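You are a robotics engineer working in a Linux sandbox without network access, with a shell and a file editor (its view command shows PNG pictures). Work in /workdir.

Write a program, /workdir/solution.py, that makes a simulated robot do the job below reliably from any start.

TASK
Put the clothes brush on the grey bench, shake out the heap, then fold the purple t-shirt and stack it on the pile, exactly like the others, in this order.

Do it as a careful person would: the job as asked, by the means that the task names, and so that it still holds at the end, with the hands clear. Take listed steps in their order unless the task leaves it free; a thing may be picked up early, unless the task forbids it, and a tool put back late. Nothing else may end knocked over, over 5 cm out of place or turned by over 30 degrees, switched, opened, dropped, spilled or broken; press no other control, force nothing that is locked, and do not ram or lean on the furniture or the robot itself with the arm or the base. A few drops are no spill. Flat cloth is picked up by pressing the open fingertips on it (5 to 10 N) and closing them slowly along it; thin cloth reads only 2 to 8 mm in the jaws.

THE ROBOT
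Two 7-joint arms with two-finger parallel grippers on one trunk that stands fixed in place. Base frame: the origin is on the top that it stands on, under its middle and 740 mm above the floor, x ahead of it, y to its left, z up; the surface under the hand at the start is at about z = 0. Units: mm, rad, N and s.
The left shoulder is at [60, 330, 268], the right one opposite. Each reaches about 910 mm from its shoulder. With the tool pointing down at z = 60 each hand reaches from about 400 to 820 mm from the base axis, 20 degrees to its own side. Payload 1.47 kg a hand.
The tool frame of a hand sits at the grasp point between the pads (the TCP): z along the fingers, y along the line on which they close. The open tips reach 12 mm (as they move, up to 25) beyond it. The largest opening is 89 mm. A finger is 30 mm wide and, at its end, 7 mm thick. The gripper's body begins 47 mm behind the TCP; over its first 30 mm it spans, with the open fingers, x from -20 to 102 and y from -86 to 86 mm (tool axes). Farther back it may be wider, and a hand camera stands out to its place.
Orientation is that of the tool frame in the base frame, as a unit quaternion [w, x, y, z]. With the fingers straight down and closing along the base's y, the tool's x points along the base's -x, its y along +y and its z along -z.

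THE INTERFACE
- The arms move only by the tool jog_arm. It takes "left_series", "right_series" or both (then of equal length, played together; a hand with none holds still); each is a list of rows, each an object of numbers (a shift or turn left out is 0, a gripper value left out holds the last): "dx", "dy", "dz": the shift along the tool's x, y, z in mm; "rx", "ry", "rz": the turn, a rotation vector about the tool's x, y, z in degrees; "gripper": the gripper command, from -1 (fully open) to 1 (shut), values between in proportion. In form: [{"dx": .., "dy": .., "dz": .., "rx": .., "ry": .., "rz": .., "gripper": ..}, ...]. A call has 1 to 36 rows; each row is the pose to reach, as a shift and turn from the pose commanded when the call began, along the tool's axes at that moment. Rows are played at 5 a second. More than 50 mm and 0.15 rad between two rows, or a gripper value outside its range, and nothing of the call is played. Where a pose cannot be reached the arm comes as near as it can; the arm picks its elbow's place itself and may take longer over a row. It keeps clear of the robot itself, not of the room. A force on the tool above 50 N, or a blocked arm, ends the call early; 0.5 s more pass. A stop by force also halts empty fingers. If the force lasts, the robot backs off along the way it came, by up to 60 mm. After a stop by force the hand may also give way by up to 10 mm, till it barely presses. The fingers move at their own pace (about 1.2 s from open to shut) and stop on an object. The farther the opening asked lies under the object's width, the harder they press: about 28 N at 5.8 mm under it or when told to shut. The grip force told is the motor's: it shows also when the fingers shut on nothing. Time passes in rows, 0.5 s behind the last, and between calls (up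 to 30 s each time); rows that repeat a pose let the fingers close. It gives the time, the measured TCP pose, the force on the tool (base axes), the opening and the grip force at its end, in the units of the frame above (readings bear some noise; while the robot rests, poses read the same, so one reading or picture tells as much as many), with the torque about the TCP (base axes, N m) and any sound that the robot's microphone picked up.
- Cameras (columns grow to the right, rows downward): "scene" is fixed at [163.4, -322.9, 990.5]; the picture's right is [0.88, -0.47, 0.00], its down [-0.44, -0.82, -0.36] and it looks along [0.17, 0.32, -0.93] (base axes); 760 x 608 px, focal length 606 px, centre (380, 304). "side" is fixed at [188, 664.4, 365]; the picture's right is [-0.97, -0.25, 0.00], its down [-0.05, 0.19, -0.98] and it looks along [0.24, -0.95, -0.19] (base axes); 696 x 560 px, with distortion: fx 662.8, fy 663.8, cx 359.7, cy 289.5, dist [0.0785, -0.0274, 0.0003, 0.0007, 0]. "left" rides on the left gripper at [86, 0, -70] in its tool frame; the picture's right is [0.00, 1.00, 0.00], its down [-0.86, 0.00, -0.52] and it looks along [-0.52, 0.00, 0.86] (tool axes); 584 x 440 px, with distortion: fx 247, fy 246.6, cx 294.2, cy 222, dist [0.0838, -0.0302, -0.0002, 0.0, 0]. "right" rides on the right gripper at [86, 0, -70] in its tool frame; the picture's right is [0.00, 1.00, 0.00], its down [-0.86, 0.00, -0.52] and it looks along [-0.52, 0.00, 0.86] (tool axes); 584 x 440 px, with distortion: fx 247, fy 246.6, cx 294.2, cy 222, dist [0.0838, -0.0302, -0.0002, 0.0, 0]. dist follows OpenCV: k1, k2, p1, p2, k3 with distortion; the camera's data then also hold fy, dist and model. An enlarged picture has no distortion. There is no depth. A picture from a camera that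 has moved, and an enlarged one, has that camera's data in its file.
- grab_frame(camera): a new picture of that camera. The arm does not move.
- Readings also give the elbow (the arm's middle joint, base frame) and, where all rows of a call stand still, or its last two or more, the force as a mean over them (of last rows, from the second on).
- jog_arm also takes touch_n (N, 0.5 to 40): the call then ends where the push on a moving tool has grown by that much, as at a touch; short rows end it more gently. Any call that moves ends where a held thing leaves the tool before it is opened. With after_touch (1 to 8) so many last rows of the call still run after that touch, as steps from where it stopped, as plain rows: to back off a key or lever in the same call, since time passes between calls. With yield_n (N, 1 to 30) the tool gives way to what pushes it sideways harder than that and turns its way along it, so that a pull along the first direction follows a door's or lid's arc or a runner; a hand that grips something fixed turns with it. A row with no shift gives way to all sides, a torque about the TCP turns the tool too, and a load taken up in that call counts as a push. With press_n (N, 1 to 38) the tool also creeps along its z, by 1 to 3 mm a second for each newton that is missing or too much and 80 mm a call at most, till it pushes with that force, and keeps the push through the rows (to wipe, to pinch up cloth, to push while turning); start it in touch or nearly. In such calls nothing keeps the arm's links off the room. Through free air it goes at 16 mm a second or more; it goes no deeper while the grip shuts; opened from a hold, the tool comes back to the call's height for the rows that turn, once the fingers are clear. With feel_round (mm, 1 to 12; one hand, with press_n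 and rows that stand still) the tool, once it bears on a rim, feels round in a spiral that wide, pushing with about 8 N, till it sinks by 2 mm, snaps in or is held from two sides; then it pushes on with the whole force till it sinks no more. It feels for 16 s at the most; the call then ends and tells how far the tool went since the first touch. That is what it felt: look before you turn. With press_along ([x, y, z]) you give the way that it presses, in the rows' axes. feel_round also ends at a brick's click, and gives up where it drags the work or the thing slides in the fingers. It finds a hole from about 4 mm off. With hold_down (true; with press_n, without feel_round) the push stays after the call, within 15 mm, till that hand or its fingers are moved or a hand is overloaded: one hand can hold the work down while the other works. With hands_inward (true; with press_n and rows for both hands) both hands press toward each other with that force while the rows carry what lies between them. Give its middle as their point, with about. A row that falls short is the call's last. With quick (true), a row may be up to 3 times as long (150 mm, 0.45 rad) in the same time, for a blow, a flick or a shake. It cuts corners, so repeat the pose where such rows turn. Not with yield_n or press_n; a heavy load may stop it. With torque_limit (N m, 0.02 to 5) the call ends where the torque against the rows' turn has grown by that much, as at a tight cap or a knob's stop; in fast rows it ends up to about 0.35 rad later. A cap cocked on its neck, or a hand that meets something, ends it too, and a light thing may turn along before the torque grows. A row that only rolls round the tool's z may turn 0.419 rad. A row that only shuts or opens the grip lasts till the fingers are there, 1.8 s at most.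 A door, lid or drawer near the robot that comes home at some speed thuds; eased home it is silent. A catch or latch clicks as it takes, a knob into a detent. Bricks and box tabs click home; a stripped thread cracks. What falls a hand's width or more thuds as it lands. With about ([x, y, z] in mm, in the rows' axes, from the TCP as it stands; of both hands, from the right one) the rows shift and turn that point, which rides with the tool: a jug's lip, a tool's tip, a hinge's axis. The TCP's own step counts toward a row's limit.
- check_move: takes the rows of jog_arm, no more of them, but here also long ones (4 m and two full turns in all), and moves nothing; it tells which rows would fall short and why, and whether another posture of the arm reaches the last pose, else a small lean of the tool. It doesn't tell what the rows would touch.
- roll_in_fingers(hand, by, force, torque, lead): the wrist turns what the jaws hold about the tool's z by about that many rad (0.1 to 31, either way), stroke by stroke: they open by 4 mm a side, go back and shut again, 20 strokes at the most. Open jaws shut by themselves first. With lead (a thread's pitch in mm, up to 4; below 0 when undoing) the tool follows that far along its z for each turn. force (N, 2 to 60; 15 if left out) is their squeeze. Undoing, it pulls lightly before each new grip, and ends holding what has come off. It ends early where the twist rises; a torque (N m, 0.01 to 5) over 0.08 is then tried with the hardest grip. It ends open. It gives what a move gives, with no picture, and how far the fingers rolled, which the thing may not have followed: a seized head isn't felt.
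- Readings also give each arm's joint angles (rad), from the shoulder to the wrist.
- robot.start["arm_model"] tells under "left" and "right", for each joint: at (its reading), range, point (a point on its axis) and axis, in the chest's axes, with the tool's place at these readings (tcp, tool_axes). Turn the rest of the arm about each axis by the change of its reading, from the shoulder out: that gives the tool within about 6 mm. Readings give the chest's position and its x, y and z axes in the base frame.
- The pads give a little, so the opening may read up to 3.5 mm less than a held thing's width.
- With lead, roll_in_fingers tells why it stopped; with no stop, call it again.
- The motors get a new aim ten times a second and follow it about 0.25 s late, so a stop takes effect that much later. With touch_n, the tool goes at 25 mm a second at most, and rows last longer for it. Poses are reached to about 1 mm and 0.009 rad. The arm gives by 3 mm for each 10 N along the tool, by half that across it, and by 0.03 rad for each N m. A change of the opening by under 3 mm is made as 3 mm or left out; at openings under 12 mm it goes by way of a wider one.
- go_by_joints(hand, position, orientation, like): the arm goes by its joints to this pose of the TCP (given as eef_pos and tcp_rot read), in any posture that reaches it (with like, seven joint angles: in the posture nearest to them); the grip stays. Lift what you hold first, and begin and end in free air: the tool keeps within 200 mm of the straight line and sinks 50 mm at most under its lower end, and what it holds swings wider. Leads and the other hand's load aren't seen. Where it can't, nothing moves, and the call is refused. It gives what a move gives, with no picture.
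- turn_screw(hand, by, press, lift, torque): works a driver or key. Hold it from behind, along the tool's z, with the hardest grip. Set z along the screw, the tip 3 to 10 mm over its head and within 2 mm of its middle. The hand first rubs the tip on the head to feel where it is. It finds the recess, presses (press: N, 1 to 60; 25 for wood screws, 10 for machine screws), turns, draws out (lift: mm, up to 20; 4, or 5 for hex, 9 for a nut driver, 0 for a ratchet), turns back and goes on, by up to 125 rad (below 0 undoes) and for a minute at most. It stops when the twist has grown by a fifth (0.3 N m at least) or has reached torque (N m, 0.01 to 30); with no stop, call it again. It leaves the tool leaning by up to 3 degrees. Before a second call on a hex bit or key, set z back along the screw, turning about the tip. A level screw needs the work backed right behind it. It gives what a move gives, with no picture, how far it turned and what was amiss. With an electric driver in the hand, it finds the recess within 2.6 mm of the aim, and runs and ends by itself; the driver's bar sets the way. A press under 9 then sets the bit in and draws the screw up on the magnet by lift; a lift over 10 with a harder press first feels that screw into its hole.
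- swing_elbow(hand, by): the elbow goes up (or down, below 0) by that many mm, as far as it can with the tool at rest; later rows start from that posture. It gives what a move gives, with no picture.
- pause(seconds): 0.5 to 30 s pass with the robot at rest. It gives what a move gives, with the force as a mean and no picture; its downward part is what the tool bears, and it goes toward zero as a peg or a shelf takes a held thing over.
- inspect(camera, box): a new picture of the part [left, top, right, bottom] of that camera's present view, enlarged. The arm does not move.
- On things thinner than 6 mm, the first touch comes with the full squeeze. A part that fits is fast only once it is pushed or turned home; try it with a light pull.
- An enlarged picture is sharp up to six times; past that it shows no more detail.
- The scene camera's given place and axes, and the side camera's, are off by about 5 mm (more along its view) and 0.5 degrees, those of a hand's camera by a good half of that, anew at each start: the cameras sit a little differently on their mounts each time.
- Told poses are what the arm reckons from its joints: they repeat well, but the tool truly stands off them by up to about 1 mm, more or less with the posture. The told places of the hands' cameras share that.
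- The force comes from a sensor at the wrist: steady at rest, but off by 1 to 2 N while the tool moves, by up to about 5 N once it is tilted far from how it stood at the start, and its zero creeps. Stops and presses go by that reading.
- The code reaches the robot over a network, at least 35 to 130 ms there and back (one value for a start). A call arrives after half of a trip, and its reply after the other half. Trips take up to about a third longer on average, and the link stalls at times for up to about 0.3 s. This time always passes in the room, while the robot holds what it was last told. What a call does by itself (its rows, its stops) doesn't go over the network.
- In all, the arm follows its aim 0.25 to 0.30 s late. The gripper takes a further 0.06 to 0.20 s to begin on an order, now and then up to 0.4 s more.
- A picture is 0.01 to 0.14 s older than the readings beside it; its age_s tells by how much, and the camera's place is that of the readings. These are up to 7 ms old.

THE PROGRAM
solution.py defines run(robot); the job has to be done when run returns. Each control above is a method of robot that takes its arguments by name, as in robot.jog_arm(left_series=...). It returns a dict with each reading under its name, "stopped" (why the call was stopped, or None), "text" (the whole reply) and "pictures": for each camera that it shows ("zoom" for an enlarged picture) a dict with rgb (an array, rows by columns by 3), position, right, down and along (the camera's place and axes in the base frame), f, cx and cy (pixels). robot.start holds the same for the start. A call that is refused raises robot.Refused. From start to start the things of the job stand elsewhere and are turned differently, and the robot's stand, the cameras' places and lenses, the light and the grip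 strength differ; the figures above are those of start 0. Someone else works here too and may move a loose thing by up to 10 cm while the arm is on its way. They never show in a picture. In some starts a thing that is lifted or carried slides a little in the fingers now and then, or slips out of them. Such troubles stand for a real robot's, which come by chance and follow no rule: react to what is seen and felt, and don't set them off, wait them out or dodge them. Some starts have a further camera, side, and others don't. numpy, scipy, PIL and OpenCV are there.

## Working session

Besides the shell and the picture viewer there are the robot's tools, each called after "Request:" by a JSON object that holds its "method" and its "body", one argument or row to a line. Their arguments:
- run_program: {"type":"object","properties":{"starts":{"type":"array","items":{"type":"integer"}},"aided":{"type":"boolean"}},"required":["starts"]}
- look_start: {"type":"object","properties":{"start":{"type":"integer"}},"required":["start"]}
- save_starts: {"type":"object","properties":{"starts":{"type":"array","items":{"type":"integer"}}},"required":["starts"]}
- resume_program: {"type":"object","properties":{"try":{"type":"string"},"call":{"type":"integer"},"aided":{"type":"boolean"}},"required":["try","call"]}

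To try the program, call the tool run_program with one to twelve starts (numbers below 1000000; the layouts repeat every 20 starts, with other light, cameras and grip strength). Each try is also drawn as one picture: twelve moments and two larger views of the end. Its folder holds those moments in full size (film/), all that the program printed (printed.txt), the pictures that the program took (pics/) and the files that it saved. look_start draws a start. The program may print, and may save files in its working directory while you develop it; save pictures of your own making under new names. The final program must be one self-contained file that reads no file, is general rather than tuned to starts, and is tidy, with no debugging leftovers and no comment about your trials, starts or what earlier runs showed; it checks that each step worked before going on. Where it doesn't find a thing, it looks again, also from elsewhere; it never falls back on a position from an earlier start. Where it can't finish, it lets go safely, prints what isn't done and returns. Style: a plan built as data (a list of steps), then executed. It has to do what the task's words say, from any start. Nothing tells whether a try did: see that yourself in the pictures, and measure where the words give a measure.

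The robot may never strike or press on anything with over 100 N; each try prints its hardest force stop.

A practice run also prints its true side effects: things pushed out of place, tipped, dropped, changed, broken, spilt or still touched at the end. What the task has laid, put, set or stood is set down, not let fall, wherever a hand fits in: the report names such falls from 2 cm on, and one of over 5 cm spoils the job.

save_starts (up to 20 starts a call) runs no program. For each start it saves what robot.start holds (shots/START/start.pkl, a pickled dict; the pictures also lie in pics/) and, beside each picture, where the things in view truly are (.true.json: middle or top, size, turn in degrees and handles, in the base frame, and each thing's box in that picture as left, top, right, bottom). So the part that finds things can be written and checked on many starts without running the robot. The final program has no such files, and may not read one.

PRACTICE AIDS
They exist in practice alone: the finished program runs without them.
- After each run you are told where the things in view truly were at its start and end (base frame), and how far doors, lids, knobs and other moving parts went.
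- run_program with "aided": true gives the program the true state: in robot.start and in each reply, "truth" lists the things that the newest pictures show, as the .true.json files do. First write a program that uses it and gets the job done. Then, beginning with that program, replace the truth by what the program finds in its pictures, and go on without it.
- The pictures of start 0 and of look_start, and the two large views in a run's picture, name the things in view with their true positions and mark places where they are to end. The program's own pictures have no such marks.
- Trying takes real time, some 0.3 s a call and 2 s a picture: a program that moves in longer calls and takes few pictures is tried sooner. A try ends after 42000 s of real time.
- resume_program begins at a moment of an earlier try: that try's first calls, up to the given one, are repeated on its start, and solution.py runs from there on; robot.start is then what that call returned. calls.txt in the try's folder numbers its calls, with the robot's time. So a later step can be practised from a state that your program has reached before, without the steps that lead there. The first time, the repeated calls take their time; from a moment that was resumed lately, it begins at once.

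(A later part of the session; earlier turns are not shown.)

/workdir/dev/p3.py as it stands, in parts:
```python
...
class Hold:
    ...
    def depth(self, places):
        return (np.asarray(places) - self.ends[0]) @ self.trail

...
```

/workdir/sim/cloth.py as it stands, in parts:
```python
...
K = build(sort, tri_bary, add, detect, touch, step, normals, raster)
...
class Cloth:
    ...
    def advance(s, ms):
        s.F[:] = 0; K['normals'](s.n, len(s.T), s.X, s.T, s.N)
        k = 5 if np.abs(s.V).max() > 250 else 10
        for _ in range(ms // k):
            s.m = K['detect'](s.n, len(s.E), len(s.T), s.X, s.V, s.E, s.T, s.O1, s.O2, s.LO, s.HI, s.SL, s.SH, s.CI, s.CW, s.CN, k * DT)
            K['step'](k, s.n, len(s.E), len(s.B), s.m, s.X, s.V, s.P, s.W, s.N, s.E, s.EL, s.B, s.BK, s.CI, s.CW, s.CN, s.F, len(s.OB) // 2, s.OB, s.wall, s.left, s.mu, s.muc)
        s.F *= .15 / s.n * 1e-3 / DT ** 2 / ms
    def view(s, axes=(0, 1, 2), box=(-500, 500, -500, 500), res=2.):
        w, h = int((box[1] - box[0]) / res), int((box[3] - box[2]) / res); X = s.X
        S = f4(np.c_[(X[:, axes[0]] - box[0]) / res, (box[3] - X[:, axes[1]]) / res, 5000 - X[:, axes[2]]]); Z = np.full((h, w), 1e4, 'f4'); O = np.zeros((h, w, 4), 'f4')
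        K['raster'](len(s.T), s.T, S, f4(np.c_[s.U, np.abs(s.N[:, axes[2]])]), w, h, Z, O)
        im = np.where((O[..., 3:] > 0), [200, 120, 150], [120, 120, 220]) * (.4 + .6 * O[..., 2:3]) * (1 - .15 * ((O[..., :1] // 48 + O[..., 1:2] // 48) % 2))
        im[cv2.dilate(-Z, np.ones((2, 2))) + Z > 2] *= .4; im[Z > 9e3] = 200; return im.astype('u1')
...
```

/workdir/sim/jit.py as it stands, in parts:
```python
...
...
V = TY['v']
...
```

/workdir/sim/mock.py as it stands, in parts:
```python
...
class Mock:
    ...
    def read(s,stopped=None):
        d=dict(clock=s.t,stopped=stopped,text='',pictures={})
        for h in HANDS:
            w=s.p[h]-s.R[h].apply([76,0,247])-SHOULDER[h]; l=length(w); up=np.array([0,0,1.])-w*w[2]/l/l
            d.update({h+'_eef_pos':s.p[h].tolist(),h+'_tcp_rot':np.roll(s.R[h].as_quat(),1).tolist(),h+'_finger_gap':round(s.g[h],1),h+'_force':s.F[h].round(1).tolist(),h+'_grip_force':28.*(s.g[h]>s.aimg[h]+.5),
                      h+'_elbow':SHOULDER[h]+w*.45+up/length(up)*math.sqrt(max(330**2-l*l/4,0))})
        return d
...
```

View /tmp/m.png

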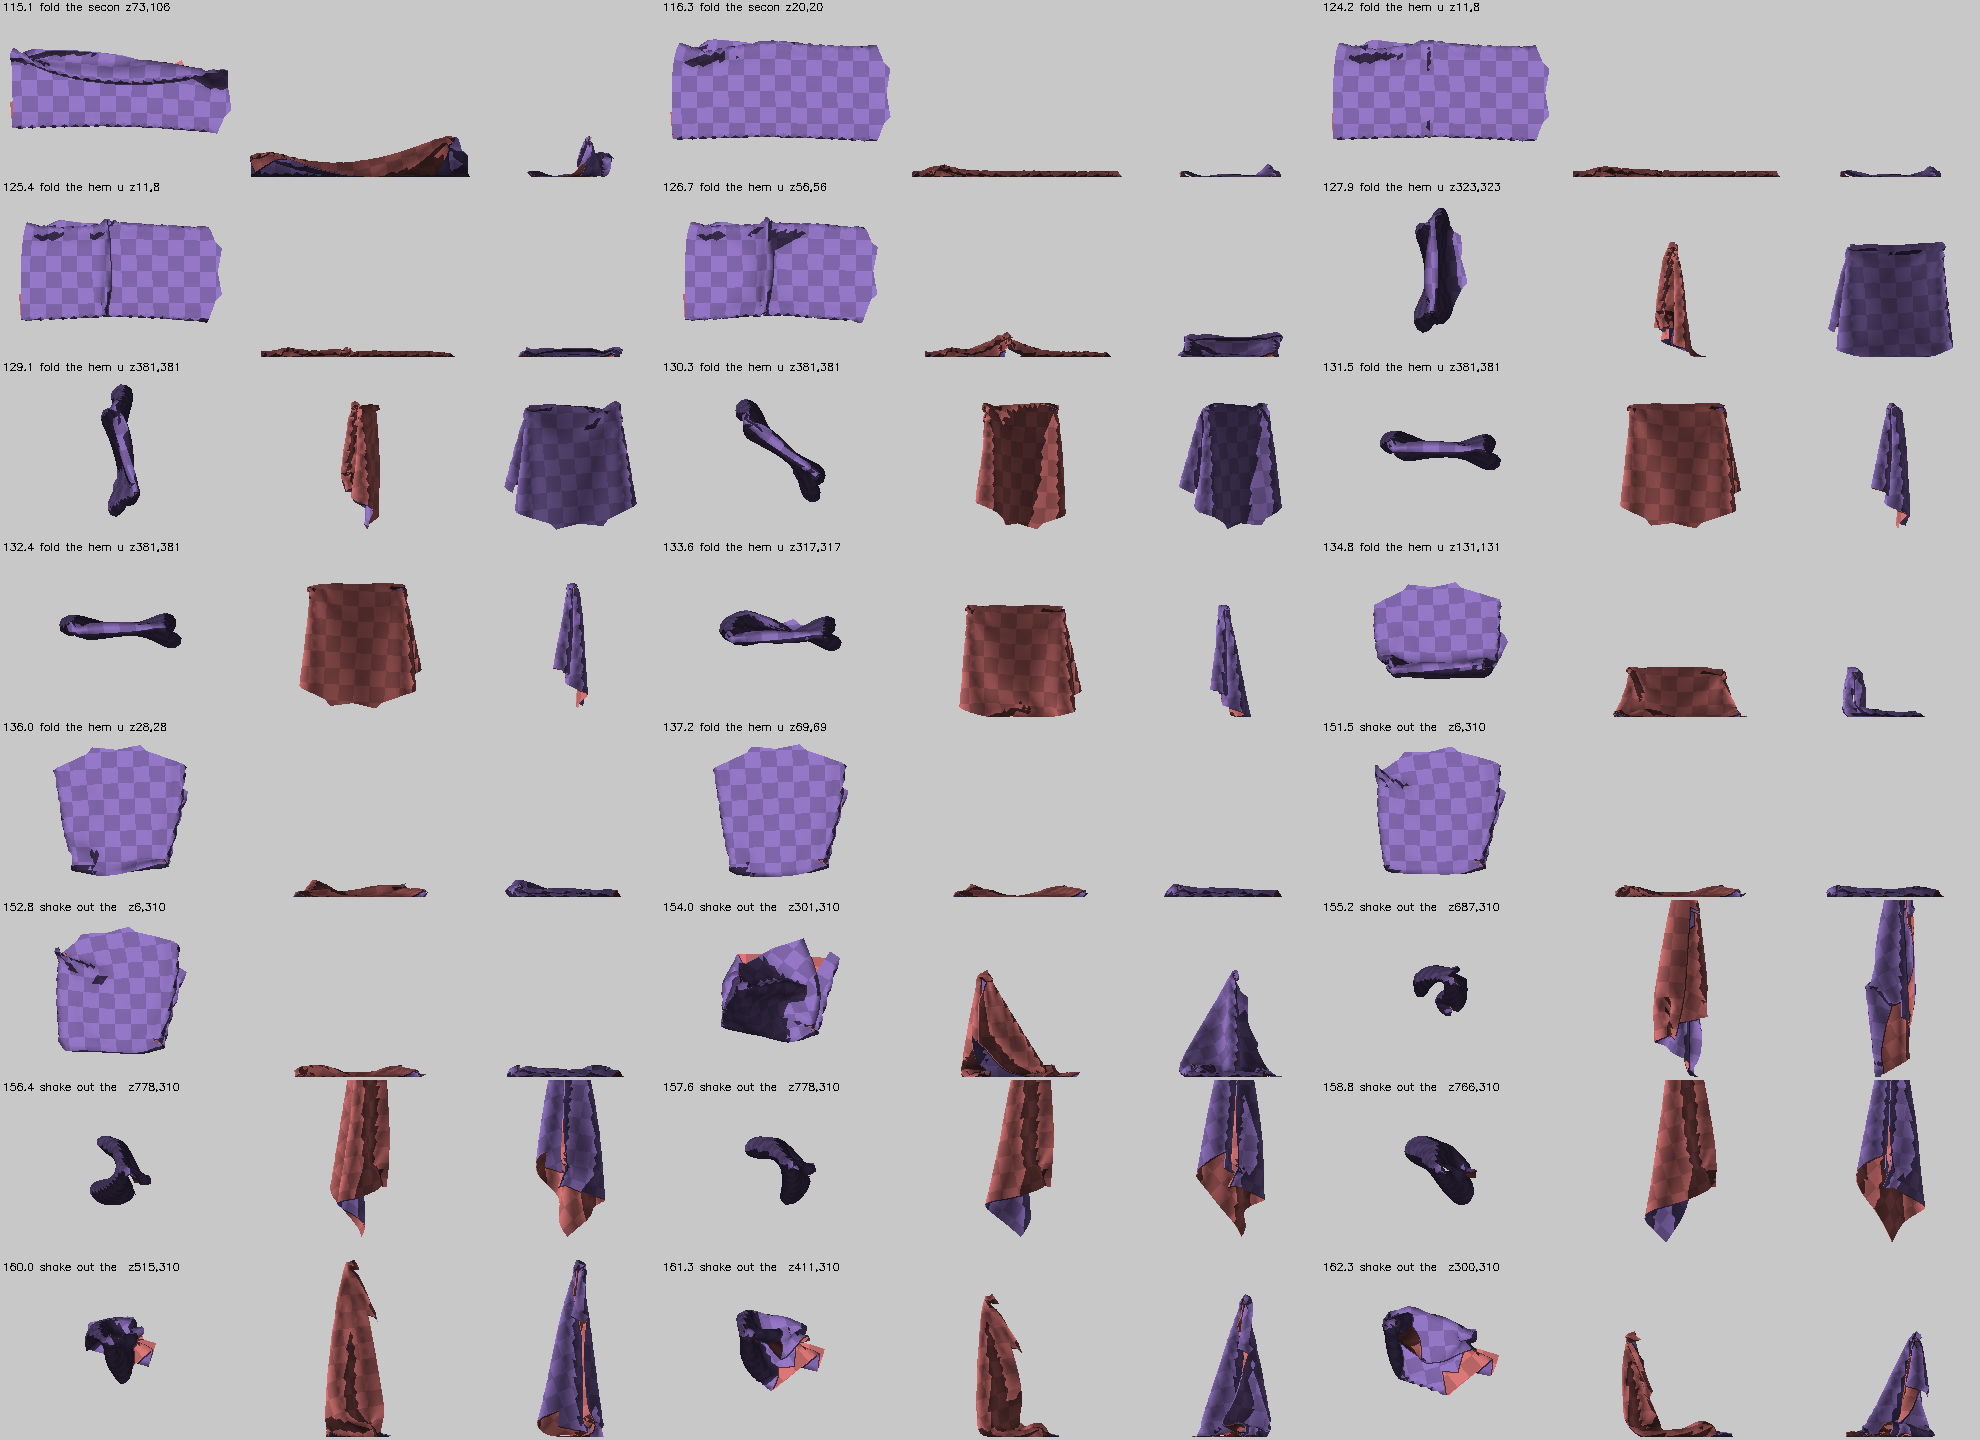

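```bash
cd /workdir
cat > sim/lab.py <<'EOF'
import os,sys; os.environ['OPENBLAS_NUM_THREADS']='1'
sys.path.insert(0,'/workdir/sim')
import numpy as np,cv2,pickle
from cloth import Cloth,K,f4
def fold(X,ax,pos,sg,zc):
    """fold material beyond pos (direction sg) round an axis at height zc"""
    s=(X[:,ax]-pos)*sg; r=X[:,2]-zc; m=s>0; R=np.abs(r); R0=R[m].mean(); a=np.minimum(s/R0,np.pi)
    X[m,ax]=(pos+sg*(R*np.sin(a)-np.maximum(s-np.pi*R0,0)))[m]; X[m,2]=(zc+r*np.cos(a))[m]
class Lab:
    def __init__(s,c,mu=.5,muc=.55):
        s.c=Cloth(c=c,mu=mu,muc=muc); s.g=[]; s.ims=[]; s.key=f'{c}_{mu}_{muc}'
    def run(s,T,d=None):
        c=s.c; c.W[:]=1; n=int(round(T*50))
        for k in range(n):
            for i,ids in enumerate(s.g):
                c.W[ids]=0; dd=0 if d is None else np.array(d,float); dd=dd[i] if np.ndim(dd)==2 else dd
                c.V[ids,:3]=dd/T*(np.pi/2*np.sin(np.pi*(k+.5)/n))
            c.advance(20)
    def strip(s):
        fn=f'/tmp/strip{s.key}.npy'
        if not os.path.exists(fn):
            X=s.c.X; X[:,2]=40; fold(X,0,130,1,33); fold(X,0,-122,-1,25); X[:,2]-=7; s.run(1.5); np.save(fn,X)
        s.c.X[:]=np.load(fn); s.c.V[:]=0; s.run(.1); return s
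    def pinch(s,pts,ax=1,g=50,depth=99,w=20):
        c=s.c; s.g=[]; D=[]
        for p in pts:
            q=c.X[:,:2]-p; m=(np.abs(q[:,1-ax])<w)&(np.abs(np.abs(q[:,ax])-g/2)<11)
            if depth<99: m&=depth(c.U) if callable(depth) else True
            ids=np.nonzero(m)[0]; s.g.append(ids); d=np.zeros((len(ids),3)); d[:,ax]=-q[ids,ax]+np.sign(q[ids,ax])*5; D.append(d)
        c.W[:]=1
        for k in range(40):
            for ids,d in zip(s.g,D): c.W[ids]=0; c.V[ids,:3]=d/.8
            c.advance(20)
    def pic(s,t=''):
        c=s.c; X=c.X.copy(); m=(X.max(0)+X.min(0))/2; c.X[:,:2]-=m[:2]; K['normals'](c.n,len(c.T),c.X,c.T,c.N)
        a=c.view((0,2,1),(-250,250,-20,480),3.) if X[:,2].max()>150 else c.view((0,1,2),(-250,250,-250,250),3.); c.X[:]=X; cv2.putText(a,t,(2,10),0,.35,(0,0,0)); s.ims.append(a)
    def widths(s):
        X=s.c.X; y0,y1=X[:,1].min(),X[:,1].max(); e=np.linspace(y0+15,y1-15,5)
        return [round(float(np.ptp(X[(X[:,1]>a)&(X[:,1]<b),0]))) for a,b in zip(e,e[1:])],round(float(y1-y0))
def sheet(rows):
    n=max(map(len,rows)); cv2.imwrite('/tmp/m.png',np.vstack([np.hstack(r+[r[0]*0]*(n-len(r))) for r in rows]))
EOF
cat > sim/x1.py <<'EOF'
from lab import *
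from multiprocessing import Pool
def trial(a):
    c,inset=a; L=Lab(c).strip(); X=L.c.X; lo,hi=X[:,0].min(),X[:,0].max(); w0=L.widths()
    L.pinch([(lo+inset,355),(hi-inset,355)]); L.run(1.6,[0,0,385]); L.run(1.5); L.pic(f'c{c} in{inset}')
    L.run(.4,[0,0,-35]); L.run(2,[0,350,-330]); L.g=[]; L.run(.6); L.pic(); print(a,w0,L.widths(),flush=True); return L.ims
if __name__=='__main__':
    for c in (16,23,30): Lab(c).strip()
    R=Pool(2).map(trial,[(c,i) for c in (16,23,30) for i in (25,50,70,90)]); sheet([sum(R[i:i+4],[]) for i in range(0,12,4)])
EOF
cd sim; time python3 x1.py
```

```text
(16, 25) ([283, 274, 274, 276], 667) ([411, 396, 348, 308], 377)
(16, 70) ([283, 274, 274, 276], 667) ([289, 289, 284, 276], 372)
(16, 50) ([283, 274, 274, 276], 667) ([309, 306, 295, 283], 376)
(16, 90) ([283, 274, 274, 276], 667) ([280, 276, 276, 275], 368)
(23, 25) ([281, 275, 275, 275], 668) ([414, 397, 355, 319], 380)
(23, 70) ([281, 275, 275, 275], 668) ([293, 295, 289, 281], 376)
(23, 50) ([281, 275, 275, 275], 668) ([332, 325, 311, 290], 381)
(23, 90) ([281, 275, 275, 275], 668) ([286, 286, 283, 282], 376)
(30, 25) ([279, 272, 273, 274], 669) ([396, 396, 364, 313], 382)
(30, 70) ([279, 272, 273, 274], 669) ([322, 308, 301, 287], 378)
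(30, 50) ([279, 272, 273, 274], 669) ([343, 332, 315, 292], 380)
(30, 90) ([279, 272, 273, 274], 669) ([296, 295, 293, 289], 376)
real	0m29.192s
user	0m48.692s
sys	0m0.265s
```

View /tmp/m.png

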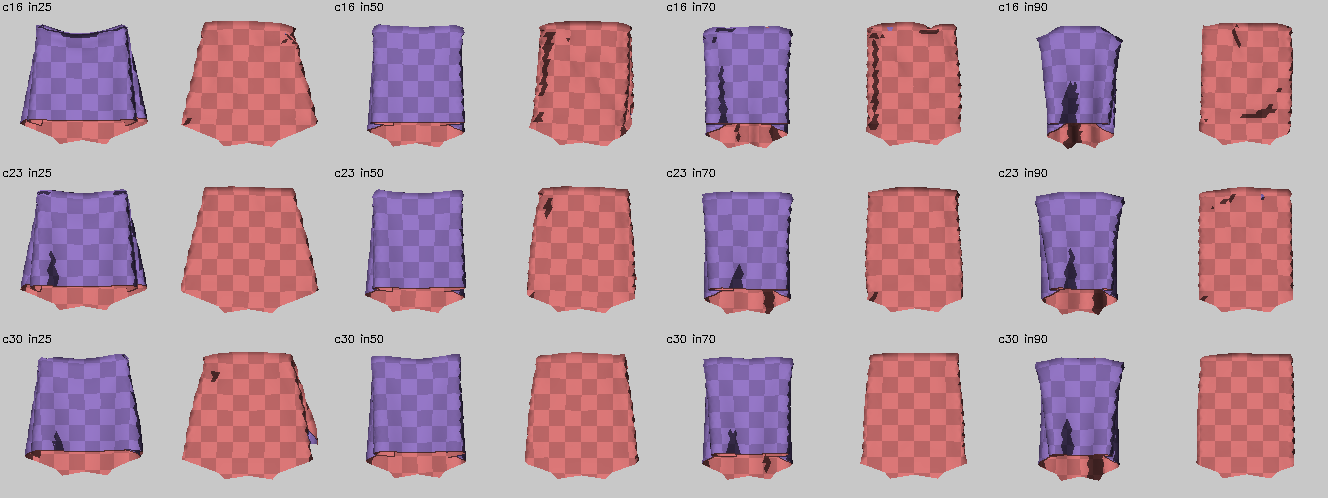

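```bash
cd /workdir/sim; cat > x2.py <<'EOF'
from lab import *
from multiprocessing import Pool
def hang(L,t):
    L.run(1.6,[0,0,385]); L.run(1.5); L.pic(t)
    L.run(.4,[0,0,-35]); L.run(2,[0,350,-330]); L.g=[]; L.run(.6); L.pic(); return L.widths()
def trial(a):
    c,m1,m2=a; L=Lab(c).strip(); X=L.c.X; out=[]
    for k,m in enumerate((m1,m2)):
        y=355 if k==0 else X[:,1].max()-30; near=np.abs(X[:,1]-y)<40; lo,hi=X[near,0].min(),X[near,0].max(); mid=(lo+hi)/2
        top=(lambda U:(np.abs(U[:,0])<135)&((U[:,1]<375)|(k==0)))
        if m=='two': L.pinch([(lo+80,y),(hi-80,y)])
        if m=='twotop': L.pinch([(lo+80,y),(hi-80,y)],depth=top)
        if m=='one': L.pinch([(mid,y)])
        if m=='onex': L.pinch([(mid,y)],ax=0,g=92)
        out.append(hang(L,f'c{c} {m}'))
    print(a,*out,flush=True); return L.ims
if __name__=='__main__':
    R=Pool(2).map(trial,[(c,*m) for m in (('two','two'),('two','one'),('two','twotop'),('twotop','twotop'),('one','one'),('onex','onex')) for c in (18,28)]); sheet([sum(R[i:i+2],[]) for i in range(0,12,2)])
EOF
time python3 x2.py
```

```text
(18, 'two', 'two') ([287, 279, 274, 272], 375) ([313, 317, 293, 284], 378)
(18, 'two', 'one') ([287, 279, 274, 272], 375) ([310, 293, 250, 177], 363)
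(28, 'two', 'two') ([294, 295, 290, 286], 375) ([336, 323, 306, 291], 371)
(28, 'two', 'one') ([294, 295, 290, 286], 375) ([327, 294, 245, 172], 359)
(18, 'one', 'one') ([332, 331, 258, 178], 371) ([339, 317, 249, 186], 383)
(28, 'one', 'one') ([378, 400, 305, 191], 402) ([402, 399, 295, 180], 387)multiprocessing.pool.RemoteTraceback: 
"""
Traceback (most recent call last):
  File "/workdir/sim/x2.py", line 12, in trial
    if m=='twotop': L.pinch([(lo+80,y),(hi-80,y)],depth=top)
                    ~~~~~~~^^^^^^^^^^^^^^^^^^^^^^^^^^^^^^^^^
  File "/workdir/sim/lab.py", line 28, in pinch
    if depth<99: m&=depth(c.U) if callable(depth) else True
       ^^^^^^^^
TypeError: '<' not supported between instances of 'function' and 'int'
"""

The above exception was the direct cause of the following exception:

Traceback (most recent call last):
  File "/workdir/sim/x2.py", line 18, in <module>
    R=Pool(2).map(trial,[(c,*m) for m in (('two','two'),('two','one'),('two','twotop'),('twotop','twotop'),('one','one'),('onex','onex')) for c in (18,28)]); sheet([sum(R[i:i+2],[]) for i in range(0,12,2)])
TypeError: '<' not supported between instances of 'function' and 'int'

real	1m31.880s
user	2m6.877s
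sys	0m0.090s
```

View /tmp/m.png

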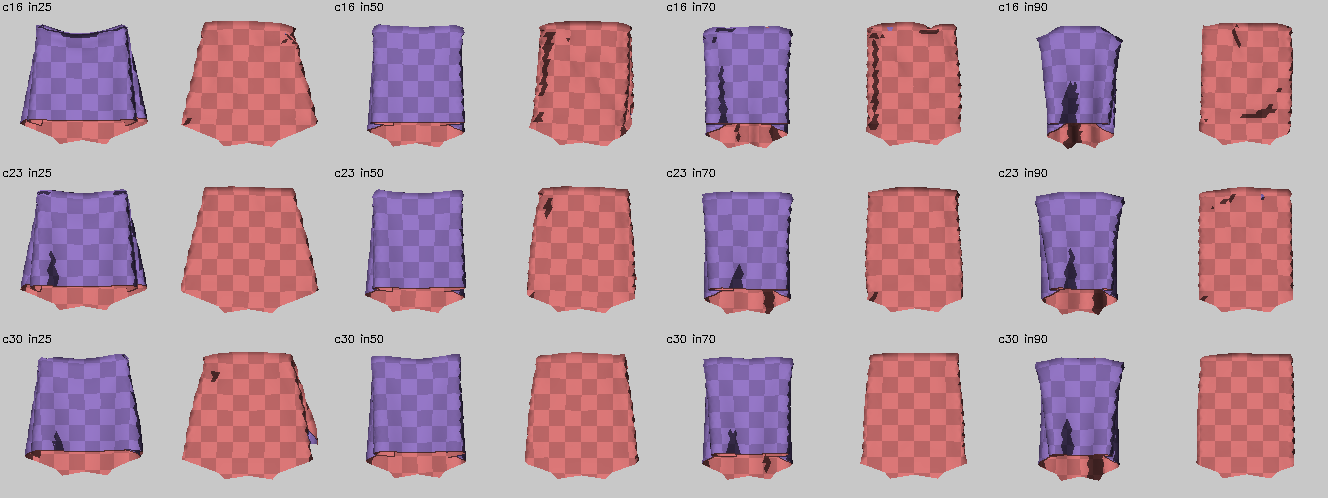

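```bash
cd /workdir/sim; python3 - <<'EOF'
s=open('lab.py').read()
s=s.replace("if depth<99: m&=depth(c.U) if callable(depth) else True","if callable(depth): m&=depth(c.U)")
s=s.replace("""        return [round(float(np.ptp(X[(X[:,1]>a)&(X[:,1]<b),0]))) for a,b in zip(e,e[1:])],round(float(y1-y0))""",
"""        U=s.c.U[:,1]; w=lambda a,b:round(float(np.ptp(X[(U>a)&(U<b),0])))
        return 'sh',w(0,120),'fold',w(310,400),'hem',w(560,660),'len',round(float(y1-y0))""")
s=s.replace("    def pinch(s","""    def packet(s):
        fn=f'/tmp/packet{s.key}.npy'
        if not os.path.exists(fn):
            s.strip(); X=s.c.X; X[:,2]=X[:,2]*.7+60; fold(X,1,335,1,54); X[:,2]-=X[:,2].min()-2; s.run(2); np.save(fn,X)
        s.c.X[:]=np.load(fn); s.c.V[:]=0; s.run(.1); return s
    def pinch(s""")
open('lab.py','w').write(s)
EOF
cat > x2.py <<'EOF'
from lab import *
from multiprocessing import Pool
def hang(L,t):
    L.run(1.6,[0,0,385]); L.run(1.5); L.pic(t)
    L.run(.4,[0,0,-35]); L.run(2,[0,350,-330]); L.g=[]; L.run(.6); L.pic(); return L.widths()
def trial(a):
    c,k,inset,m=a; L=Lab(c); L=L.packet() if k else L.strip(); X=L.c.X; w=L.widths()
    y=355 if k==0 else X[:,1].max()-(30 if m!='nose' else 14); near=np.abs(X[:,1]-y)<40; lo,hi=X[near,0].min(),X[near,0].max()
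    top=(lambda U:(np.abs(U[:,0])<135)&((U[:,1]<385)|(k==0)))
    L.pinch([(lo+inset,y),(hi-inset,y)],depth=top if m=='top' else 99,g=50 if m!='nose' else 24)
    print(a,w[1::2],'->',*hang(L,str(a)),flush=True); return L.ims
if __name__=='__main__':
    for c in (18,28): Lab(c).packet()
    R=Pool(2).map(trial,[(c,*m) for m in ((0,80,'top'),(0,95,'top'),(0,95,'all'),(1,75,'all'),(1,90,'all'),(1,100,'all'),(1,90,'nose'),(1,90,'top')) for c in (18,28)]); sheet([sum(R[i:i+4],[]) for i in range(0,16,4)])
EOF
time python3 x2.py
```

```text
(18, 0, 80, 'top') (283, 274, 282, 667) -> sh 405 fold 208 hem 393 len 373
(18, 0, 95, 'top') (283, 274, 282, 667) -> sh 374 fold 164 hem 260 len 372
(28, 0, 80, 'top') (279, 273, 277, 669) -> sh 417 fold 223 hem 453 len 388
(28, 0, 95, 'top') (279, 273, 277, 669) -> sh 412 fold 137 hem 389 len 383
(18, 0, 95, 'all') (283, 274, 282, 667) -> sh 268 fold 234 hem 208 len 373
(18, 1, 75, 'all') (288, 273, 285, 360) -> sh 307 fold 266 hem 207 len 343
(28, 0, 95, 'all') (279, 273, 277, 669) -> sh 289 fold 275 hem 183 len 372
(28, 1, 75, 'all') (278, 273, 278, 361) -> sh 327 fold 271 hem 257 len 361
(18, 1, 90, 'all') (288, 273, 285, 360) -> sh 288 fold 259 hem 269 len 358
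(18, 1, 100, 'all') (288, 273, 285, 360) -> sh 274 fold 213 hem 241 len 341
(28, 1, 100, 'all') (278, 273, 278, 361) -> sh 300 fold 279 hem 233 len 349
(28, 1, 90, 'all') (278, 273, 278, 361) -> sh 309 fold 275 hem 245 len 359
(18, 1, 90, 'nose') (288, 273, 285, 360) -> sh 328 fold 264 hem 247 len 358
(18, 1, 90, 'top') (288, 273, 285, 360) -> sh 236 fold 234 hem 220 len 341
(28, 1, 90, 'nose') (278, 273, 278, 361) -> sh 319 fold 268 hem 221 len 360
(28, 1, 90, 'top') (278, 273, 278, 361) -> sh 354 fold 275 hem 370 len 332
real	0m35.579s
user	1m7.028s
sys	0m0.112s
```

View /tmp/m.png

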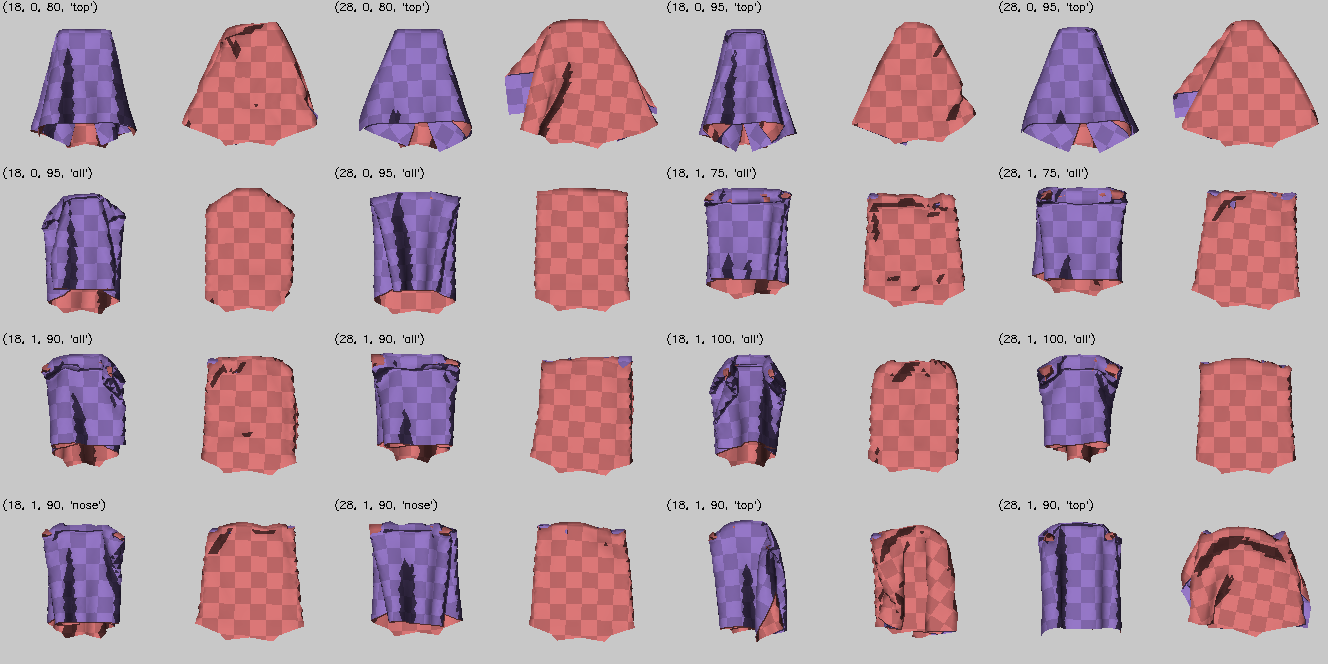

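```bash
cd /workdir; wc -l dev/*.py sim/*.py; cat dev/p1.py
```

```text
    79 dev/dbg.py
    18 dev/e1.py
    55 dev/e2.py
    51 dev/e3.py
   131 dev/e4.py
    47 dev/e5.py
    26 dev/e6.py
    25 dev/geo.py
    23 dev/kin.py
    66 dev/lib0.py
    12 dev/load.py
    13 dev/mont.py
   288 dev/p1.py
   173 dev/p2.py
   226 dev/p3.py
   532 dev/p4.py
   184 sim/cloth.py
     3 sim/film.py
     3 sim/film3.py
   135 sim/jit.py
    47 sim/lab.py
   214 sim/mock.py
     9 sim/x1.py
    14 sim/x2.py
  2374 total
"""Put the clothes brush on the bench, shake out the purple t-shirt, fold it and stack it on the pile.

All lengths are mm and all angles degrees, in the robot's base frame.
"""
import itertools
import math
from dataclasses import dataclass

import cv2
import numpy as np
from scipy.spatial import cKDTree
from scipy.spatial.transform import Rotation, Slerp


class Trouble(Exception):
    """A step did not work."""


# ---------------------------------------------------------------- plane geometry

def direction(angle):
    return np.array([math.cos(math.radians(angle)), math.sin(math.radians(angle))])


def bearing(vector):
    vector = np.asarray(vector)
    return np.degrees(np.arctan2(vector[..., 1], vector[..., 0]))


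def length(vector):
    return np.linalg.norm(vector, axis=-1)


def wrap(angle, about=0.0, period=360.0):
    return about + (angle - about + period / 2) % period - period / 2


def turned(points, angle):
    c, s = direction(angle)
    return np.asarray(points) @ np.array([[c, s], [-s, c]])


@dataclass
class Box:
    """A rectangle seen from above; size[0] is measured along its angle."""
    middle: np.ndarray
    size: tuple
    angle: float

    def at(self, along, across=0.0):
        return self.middle + turned([along, across], self.angle)

    def local(self, points):
        return turned(np.asarray(points) - self.middle, -self.angle)

    def corners(self):
        return np.array([self.at(a * self.size[0] / 2, b * self.size[1] / 2)
                         for a, b in ((1, 1), (1, -1), (-1, -1), (-1, 1))])

    def distance(self, points):
        """How far points lie outside the rectangle; below zero inside it."""
        beyond = np.abs(self.local(points)) - np.array(self.size) / 2
        return length(np.maximum(beyond, 0)) + np.minimum(beyond.max(axis=-1), 0)


# ---------------------------------------------------------------- the arms and the room
# A pose is [x, y, z, heading, lean, opening] of the point between the fingertips. The heading is
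# the side on which the hand camera stands, so the jaws close across it. The lean tips the fingers
# away from the shoulder, which lengthens the reach and draws the camera back from the wall.

HANDS = ("left", "right")
SIDE = {"left": 1, "right": -1}
SHOULDER = {hand: np.array([60.0, 330.0 * SIDE[hand], 268.0]) for hand in HANDS}
TIP = 22.0                      # fingertips beyond the TCP
WIDE_OPEN = 89.0
WRIST_BACK, WRIST_IN, WRIST_REACH = 269.0, 76.0, 632.0
ROLL_RANGE = 140.0              # heading to either side of the arm's own direction
HULL = np.array([               # balls around the hand: tool x, y, z from the fingertips, and radius
    [0, 0, -20, 18], [0, 58, -85, 30], [0, -58, -85, 30], [86, 0, -92, 27], [0, 0, -160, 52], [0, 0, -285, 62]])
FINGERS_DOWN = Rotation.from_euler("x", 180, degrees=True)
BENCH_SIZE = (780.0, 1380.0)
SHELF_DEPTH, SHELF_HEIGHT = 315.0, 690.0
FAST, STEADY, SLOW = 110.0, 48.0, 25.0      # mm a row
JAW_STEP = 11.0                             # mm of opening a row


def outward(hand, position):
    return bearing(np.asarray(position)[..., :2] - SHOULDER[hand][:2])


def orientation(hand, poses):
    out = outward(hand, poses)
    angles = np.stack([out, -poses[..., 4], poses[..., 3] - out], axis=-1)
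    return Rotation.from_euler("ZYZ", angles, degrees=True) * FINGERS_DOWN


def heading_along(hand, position, axis):
    """Of the two headings along an axis, the one that rolls the wrist less."""
    return float(wrap(axis, outward(hand, position) + 10, 180))


@dataclass
class Room:
    """The edges of the bench. Walls stand behind it and to its right, and a shelf hangs over it."""
    near: float
    back: float
    right: float
    left: float

    def margin(self, hand, poses):
        """The least of what is left of the arm's reach and of the hand's distance from the room."""
        lean = np.radians(poses[:, 4])
        out = length(poses[:, :2] - SHOULDER[hand][:2]) - WRIST_BACK * np.sin(lean) - WRIST_IN * np.cos(lean)
        up = poses[:, 2] - SHOULDER[hand][2] + WRIST_BACK * np.cos(lean) - WRIST_IN * np.sin(lean)
        x, y, z = (poses[:, :3, None] + orientation(hand, poses).as_matrix() @ HULL[:, :3].T).transpose(1, 0, 2)
        shelf = np.maximum(self.back - SHELF_DEPTH - x, SHELF_HEIGHT - z)
        clear = np.minimum.reduce([self.back - 8 - x, y - self.right - 8, shelf]) - HULL[:, 3]
        return np.minimum(WRIST_REACH - np.hypot(out, up), clear.min(axis=1))

    def lean(self, hand, poses):
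        """For each pose the least lean that fits, its own at least, and the margin there."""
        poses = np.atleast_2d(np.asarray(poses, float))
        leans = np.arange(0.0, 91.0, 2.0)
        trial = np.repeat(poses, len(leans), axis=0)
        trial[:, 4] = np.maximum(trial[:, 4], np.tile(leans, len(poses)))
        margin = self.margin(hand, trial).reshape(len(poses), -1)
        best = np.argmax(np.minimum(margin, 0), axis=1)
        return np.maximum(poses[:, 4], leans[best]), margin[np.arange(len(poses)), best]

    def strain(self, hand, place, heading, z=5.0):
        """How awkward it is to set both fingertips down at a place; infinite where they can't be."""
        lean, margin = (value[0] for value in self.lean(hand, [*place, z, heading, 0]))
        roll = wrap(heading - outward(hand, place))
        slant = abs(lean * math.sin(math.radians(roll)))
        crowded = (length(place - SHOULDER[hand][:2]) < 180 or length(place) < 130
                   or min(length(place - SHOULDER[other][:2]) for other in HANDS) < 160)
        if margin < 0 or crowded or lean > 44 or slant > 9 or abs(roll) > ROLL_RANGE:
            return math.inf
        return lean + 2 * slant


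def changed(values, names, change):
    """A copy of a vector with the named entries of a waypoint put in."""
    values = values.copy()
    for name, index in names.items():
        if name in change:
            values[index] = change[name]
    return values


class Arms:
    """Moves the hands through waypoints. A waypoint is a dict of the values that change."""
    POSE = {"place": slice(0, 2), "z": 2, "heading": 3, "lean": 4, "opening": 5}
    BAR = {"place": slice(0, 2), "z": slice(2, 4), "angle": 4, "width": 5, "opening": 6}

    def __init__(self, robot):
        self.robot = robot
        self.now = robot.start
        self.room = None
        self.opening = dict.fromkeys(HANDS, WIDE_OPEN)
        self.holding = set()

    def tcp(self, hand):
        w, x, y, z = self.now[hand + "_tcp_rot"]
        return np.array(self.now[hand + "_eef_pos"], float), Rotation.from_quat([x, y, z, w])

    def gap(self, hand):
        return self.now[hand + "_finger_gap"]

    def pose(self, hand):
        position, turn = self.tcp(hand)
        fingers = turn.apply([0, 0, 1])
        tip = position + TIP * fingers
        out = outward(hand, tip)
        lean = math.degrees(math.atan2(fingers[:2] @ direction(out), -fingers[2]))
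        upright = Rotation.from_euler("YZ", [lean, -out], degrees=True) * turn
        return np.array([*tip, out + bearing(upright.apply([1, 0, 0])), lean, self.opening[hand]])

    def bar(self):
        """Both hands as the ends of a bar: middle, both heights, angle from right to left, width, opening."""
        left, right = self.pose("left"), self.pose("right")
        span = left[:3] - right[:3]
        return np.array([*(left[:2] + right[:2]) / 2, left[2], right[2], wrap(bearing(span), 90), length(span), left[5]])

    def unwind(self, hand, pose):
        """Go to a pose with the elbow up and the wrist in the middle of its range."""
        pose = np.array(pose, float)
        turn = orientation(hand, pose)
        self.now = self.robot.go_by_joints(
            hand=hand, position=(pose[:3] - turn.apply([0, 0, TIP])).tolist(),
            orientation=np.roll(turn.as_quat(), 1).tolist(), like=[0, -0.2, 0, 1.9, 0, 1.4, 0])

    def move(self, paths, speed=FAST, **options):
        """Play a list of waypoints for each hand named in paths."""
        here = {hand: self.pose(hand) for hand in paths}
        legs = []
        for step in itertools.zip_longest(*paths.values(), fillvalue={}):
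            goal = {hand: changed(here[hand], self.POSE, {"lean": 0, **change}) for hand, change in zip(paths, step)}
            legs.append(({hand: np.linspace(here[hand], goal[hand], 24) for hand in paths},
                         min(change.get("speed", speed) for change in step)))
            here = goal
        return self.play(legs, **options)

    def carry(self, path, speed=STEADY, **options):
        """Play waypoints of the bar between the hands; the hands turn with it."""
        first = here = self.bar()
        start = {hand: self.pose(hand) for hand in HANDS}
        legs = []
        for change in path:
            goal = changed(here, self.BAR, change)
            bars = np.linspace(here, goal, 24)
            level = np.sqrt(np.maximum(bars[:, 5] ** 2 - (bars[:, 2] - bars[:, 3]) ** 2, 1))
            half = np.array([direction(angle) for angle in bars[:, 4]]) * level[:, None] / 2
            leg = {}
            for index, hand in enumerate(HANDS):
                place = bars[:, :2] + SIDE[hand] * half
                out = outward(hand, place)
                heading = np.clip(start[hand][3] + bars[:, 4] - first[4], out - ROLL_RANGE, out + ROLL_RANGE)
                lean = np.linspace(0 if legs else start[hand][4], 0, len(bars))
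                leg[hand] = np.column_stack([place, bars[:, 2 + index], heading, lean, bars[:, 6]])
            legs.append((leg, change.get("speed", speed)))
            here = goal
        return self.play(legs, **options)

    def rows(self, legs):
        """Cut legs, each a dense run of poses with a speed, into rows of TCP position, turn and opening."""
        last = {hand: (*self.tcp(hand), self.opening[hand]) for hand in legs[0][0]}
        rows = []
        for leg, speed in legs:
            tracks, cost = {}, 1e-4
            for hand, poses in leg.items():
                poses = poses.copy()
                poses[:, 4] = self.room.lean(hand, poses)[0]
                turns = Rotation.concatenate([last[hand][1], orientation(hand, poses[1:])])
                positions = np.vstack([last[hand][0], poses[1:, :3] - turns[1:].apply([0, 0, TIP])])
                swing = (turns[:-1].inv() * turns[1:]).magnitude() / (0.3 if speed > STEADY else 0.135)
                cost = np.maximum(cost, np.maximum(length(np.diff(positions, axis=0)) / speed, swing))
                tracks[hand] = positions, turns, last[hand][2], poses[-1, 5]
            spent = np.concatenate([[0], np.cumsum(cost)])
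            count = math.ceil(max(spent[-1], *(abs(goal - start) / JAW_STEP - 0.5 for *_, start, goal in tracks.values())))
            for number, mark in enumerate(np.linspace(0, spent[-1], count + 1)[1:], 1):
                for hand, (positions, turns, start, goal) in tracks.items():
                    done = JAW_STEP * (number + 0.5) >= abs(goal - start)
                    last[hand] = (np.array([np.interp(mark, spent, axis) for axis in positions.T]), Slerp(spent, turns)(mark),
                                  goal if done else start + math.copysign(JAW_STEP * (number + 0.2), goal - start))
                rows.append(dict(last))
        return rows

    def send(self, rows, options):
        series = {}
        for hand in rows[0]:
            origin, turn = self.tcp(hand)
            series[hand + "_series"] = [
                dict(zip(("dx", "dy", "dz", "rx", "ry", "rz", "gripper"),
                         map(float, [*turn.inv().apply(position - origin), *(turn.inv() * goal).as_rotvec(degrees=True),
                                     1 - 2 * opening / WIDE_OPEN])))
                for position, goal, opening in (row[hand] for row in rows)]
        self.now = self.robot.jog_arm(**series, **options)

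    def play(self, legs, **options):
        """Run the legs and check the outcome. Returns whether a wanted touch ended them early."""
        rows = self.rows(legs)
        if max(speed for _, speed in legs) > STEADY:
            options["quick"] = True
        goal = rows[-1]
        for hand, (_, _, opening) in goal.items():
            self.opening[hand] = opening
            if opening > 0:
                self.holding.discard(hand)
        restarts = 3
        while rows:
            batch, rows = rows[:36], rows[36:]
            self.send(batch, options)
            if any(self.gap(hand) < 0.8 for hand in self.holding):
                raise Trouble("what was held slipped out of the fingers")
            why = self.now["stopped"]
            if why and "left the tool" in why and restarts:
                restarts -= 1
                if "press_n" not in options:
                    away = [sum(length(row[hand][0] - self.tcp(hand)[0]) for hand in row) for row in batch]
                    rows = batch[int(np.argmin(away)):] + rows
            elif why and "touch_n" in options:
                return True
            elif why:
                raise Trouble(f"the arm was stopped: {why}")
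        if "press_n" not in options and any(length(goal[hand][0] - self.tcp(hand)[0]) > 20 for hand in goal):
            raise Trouble("a hand did not get to its place")
        return False
```

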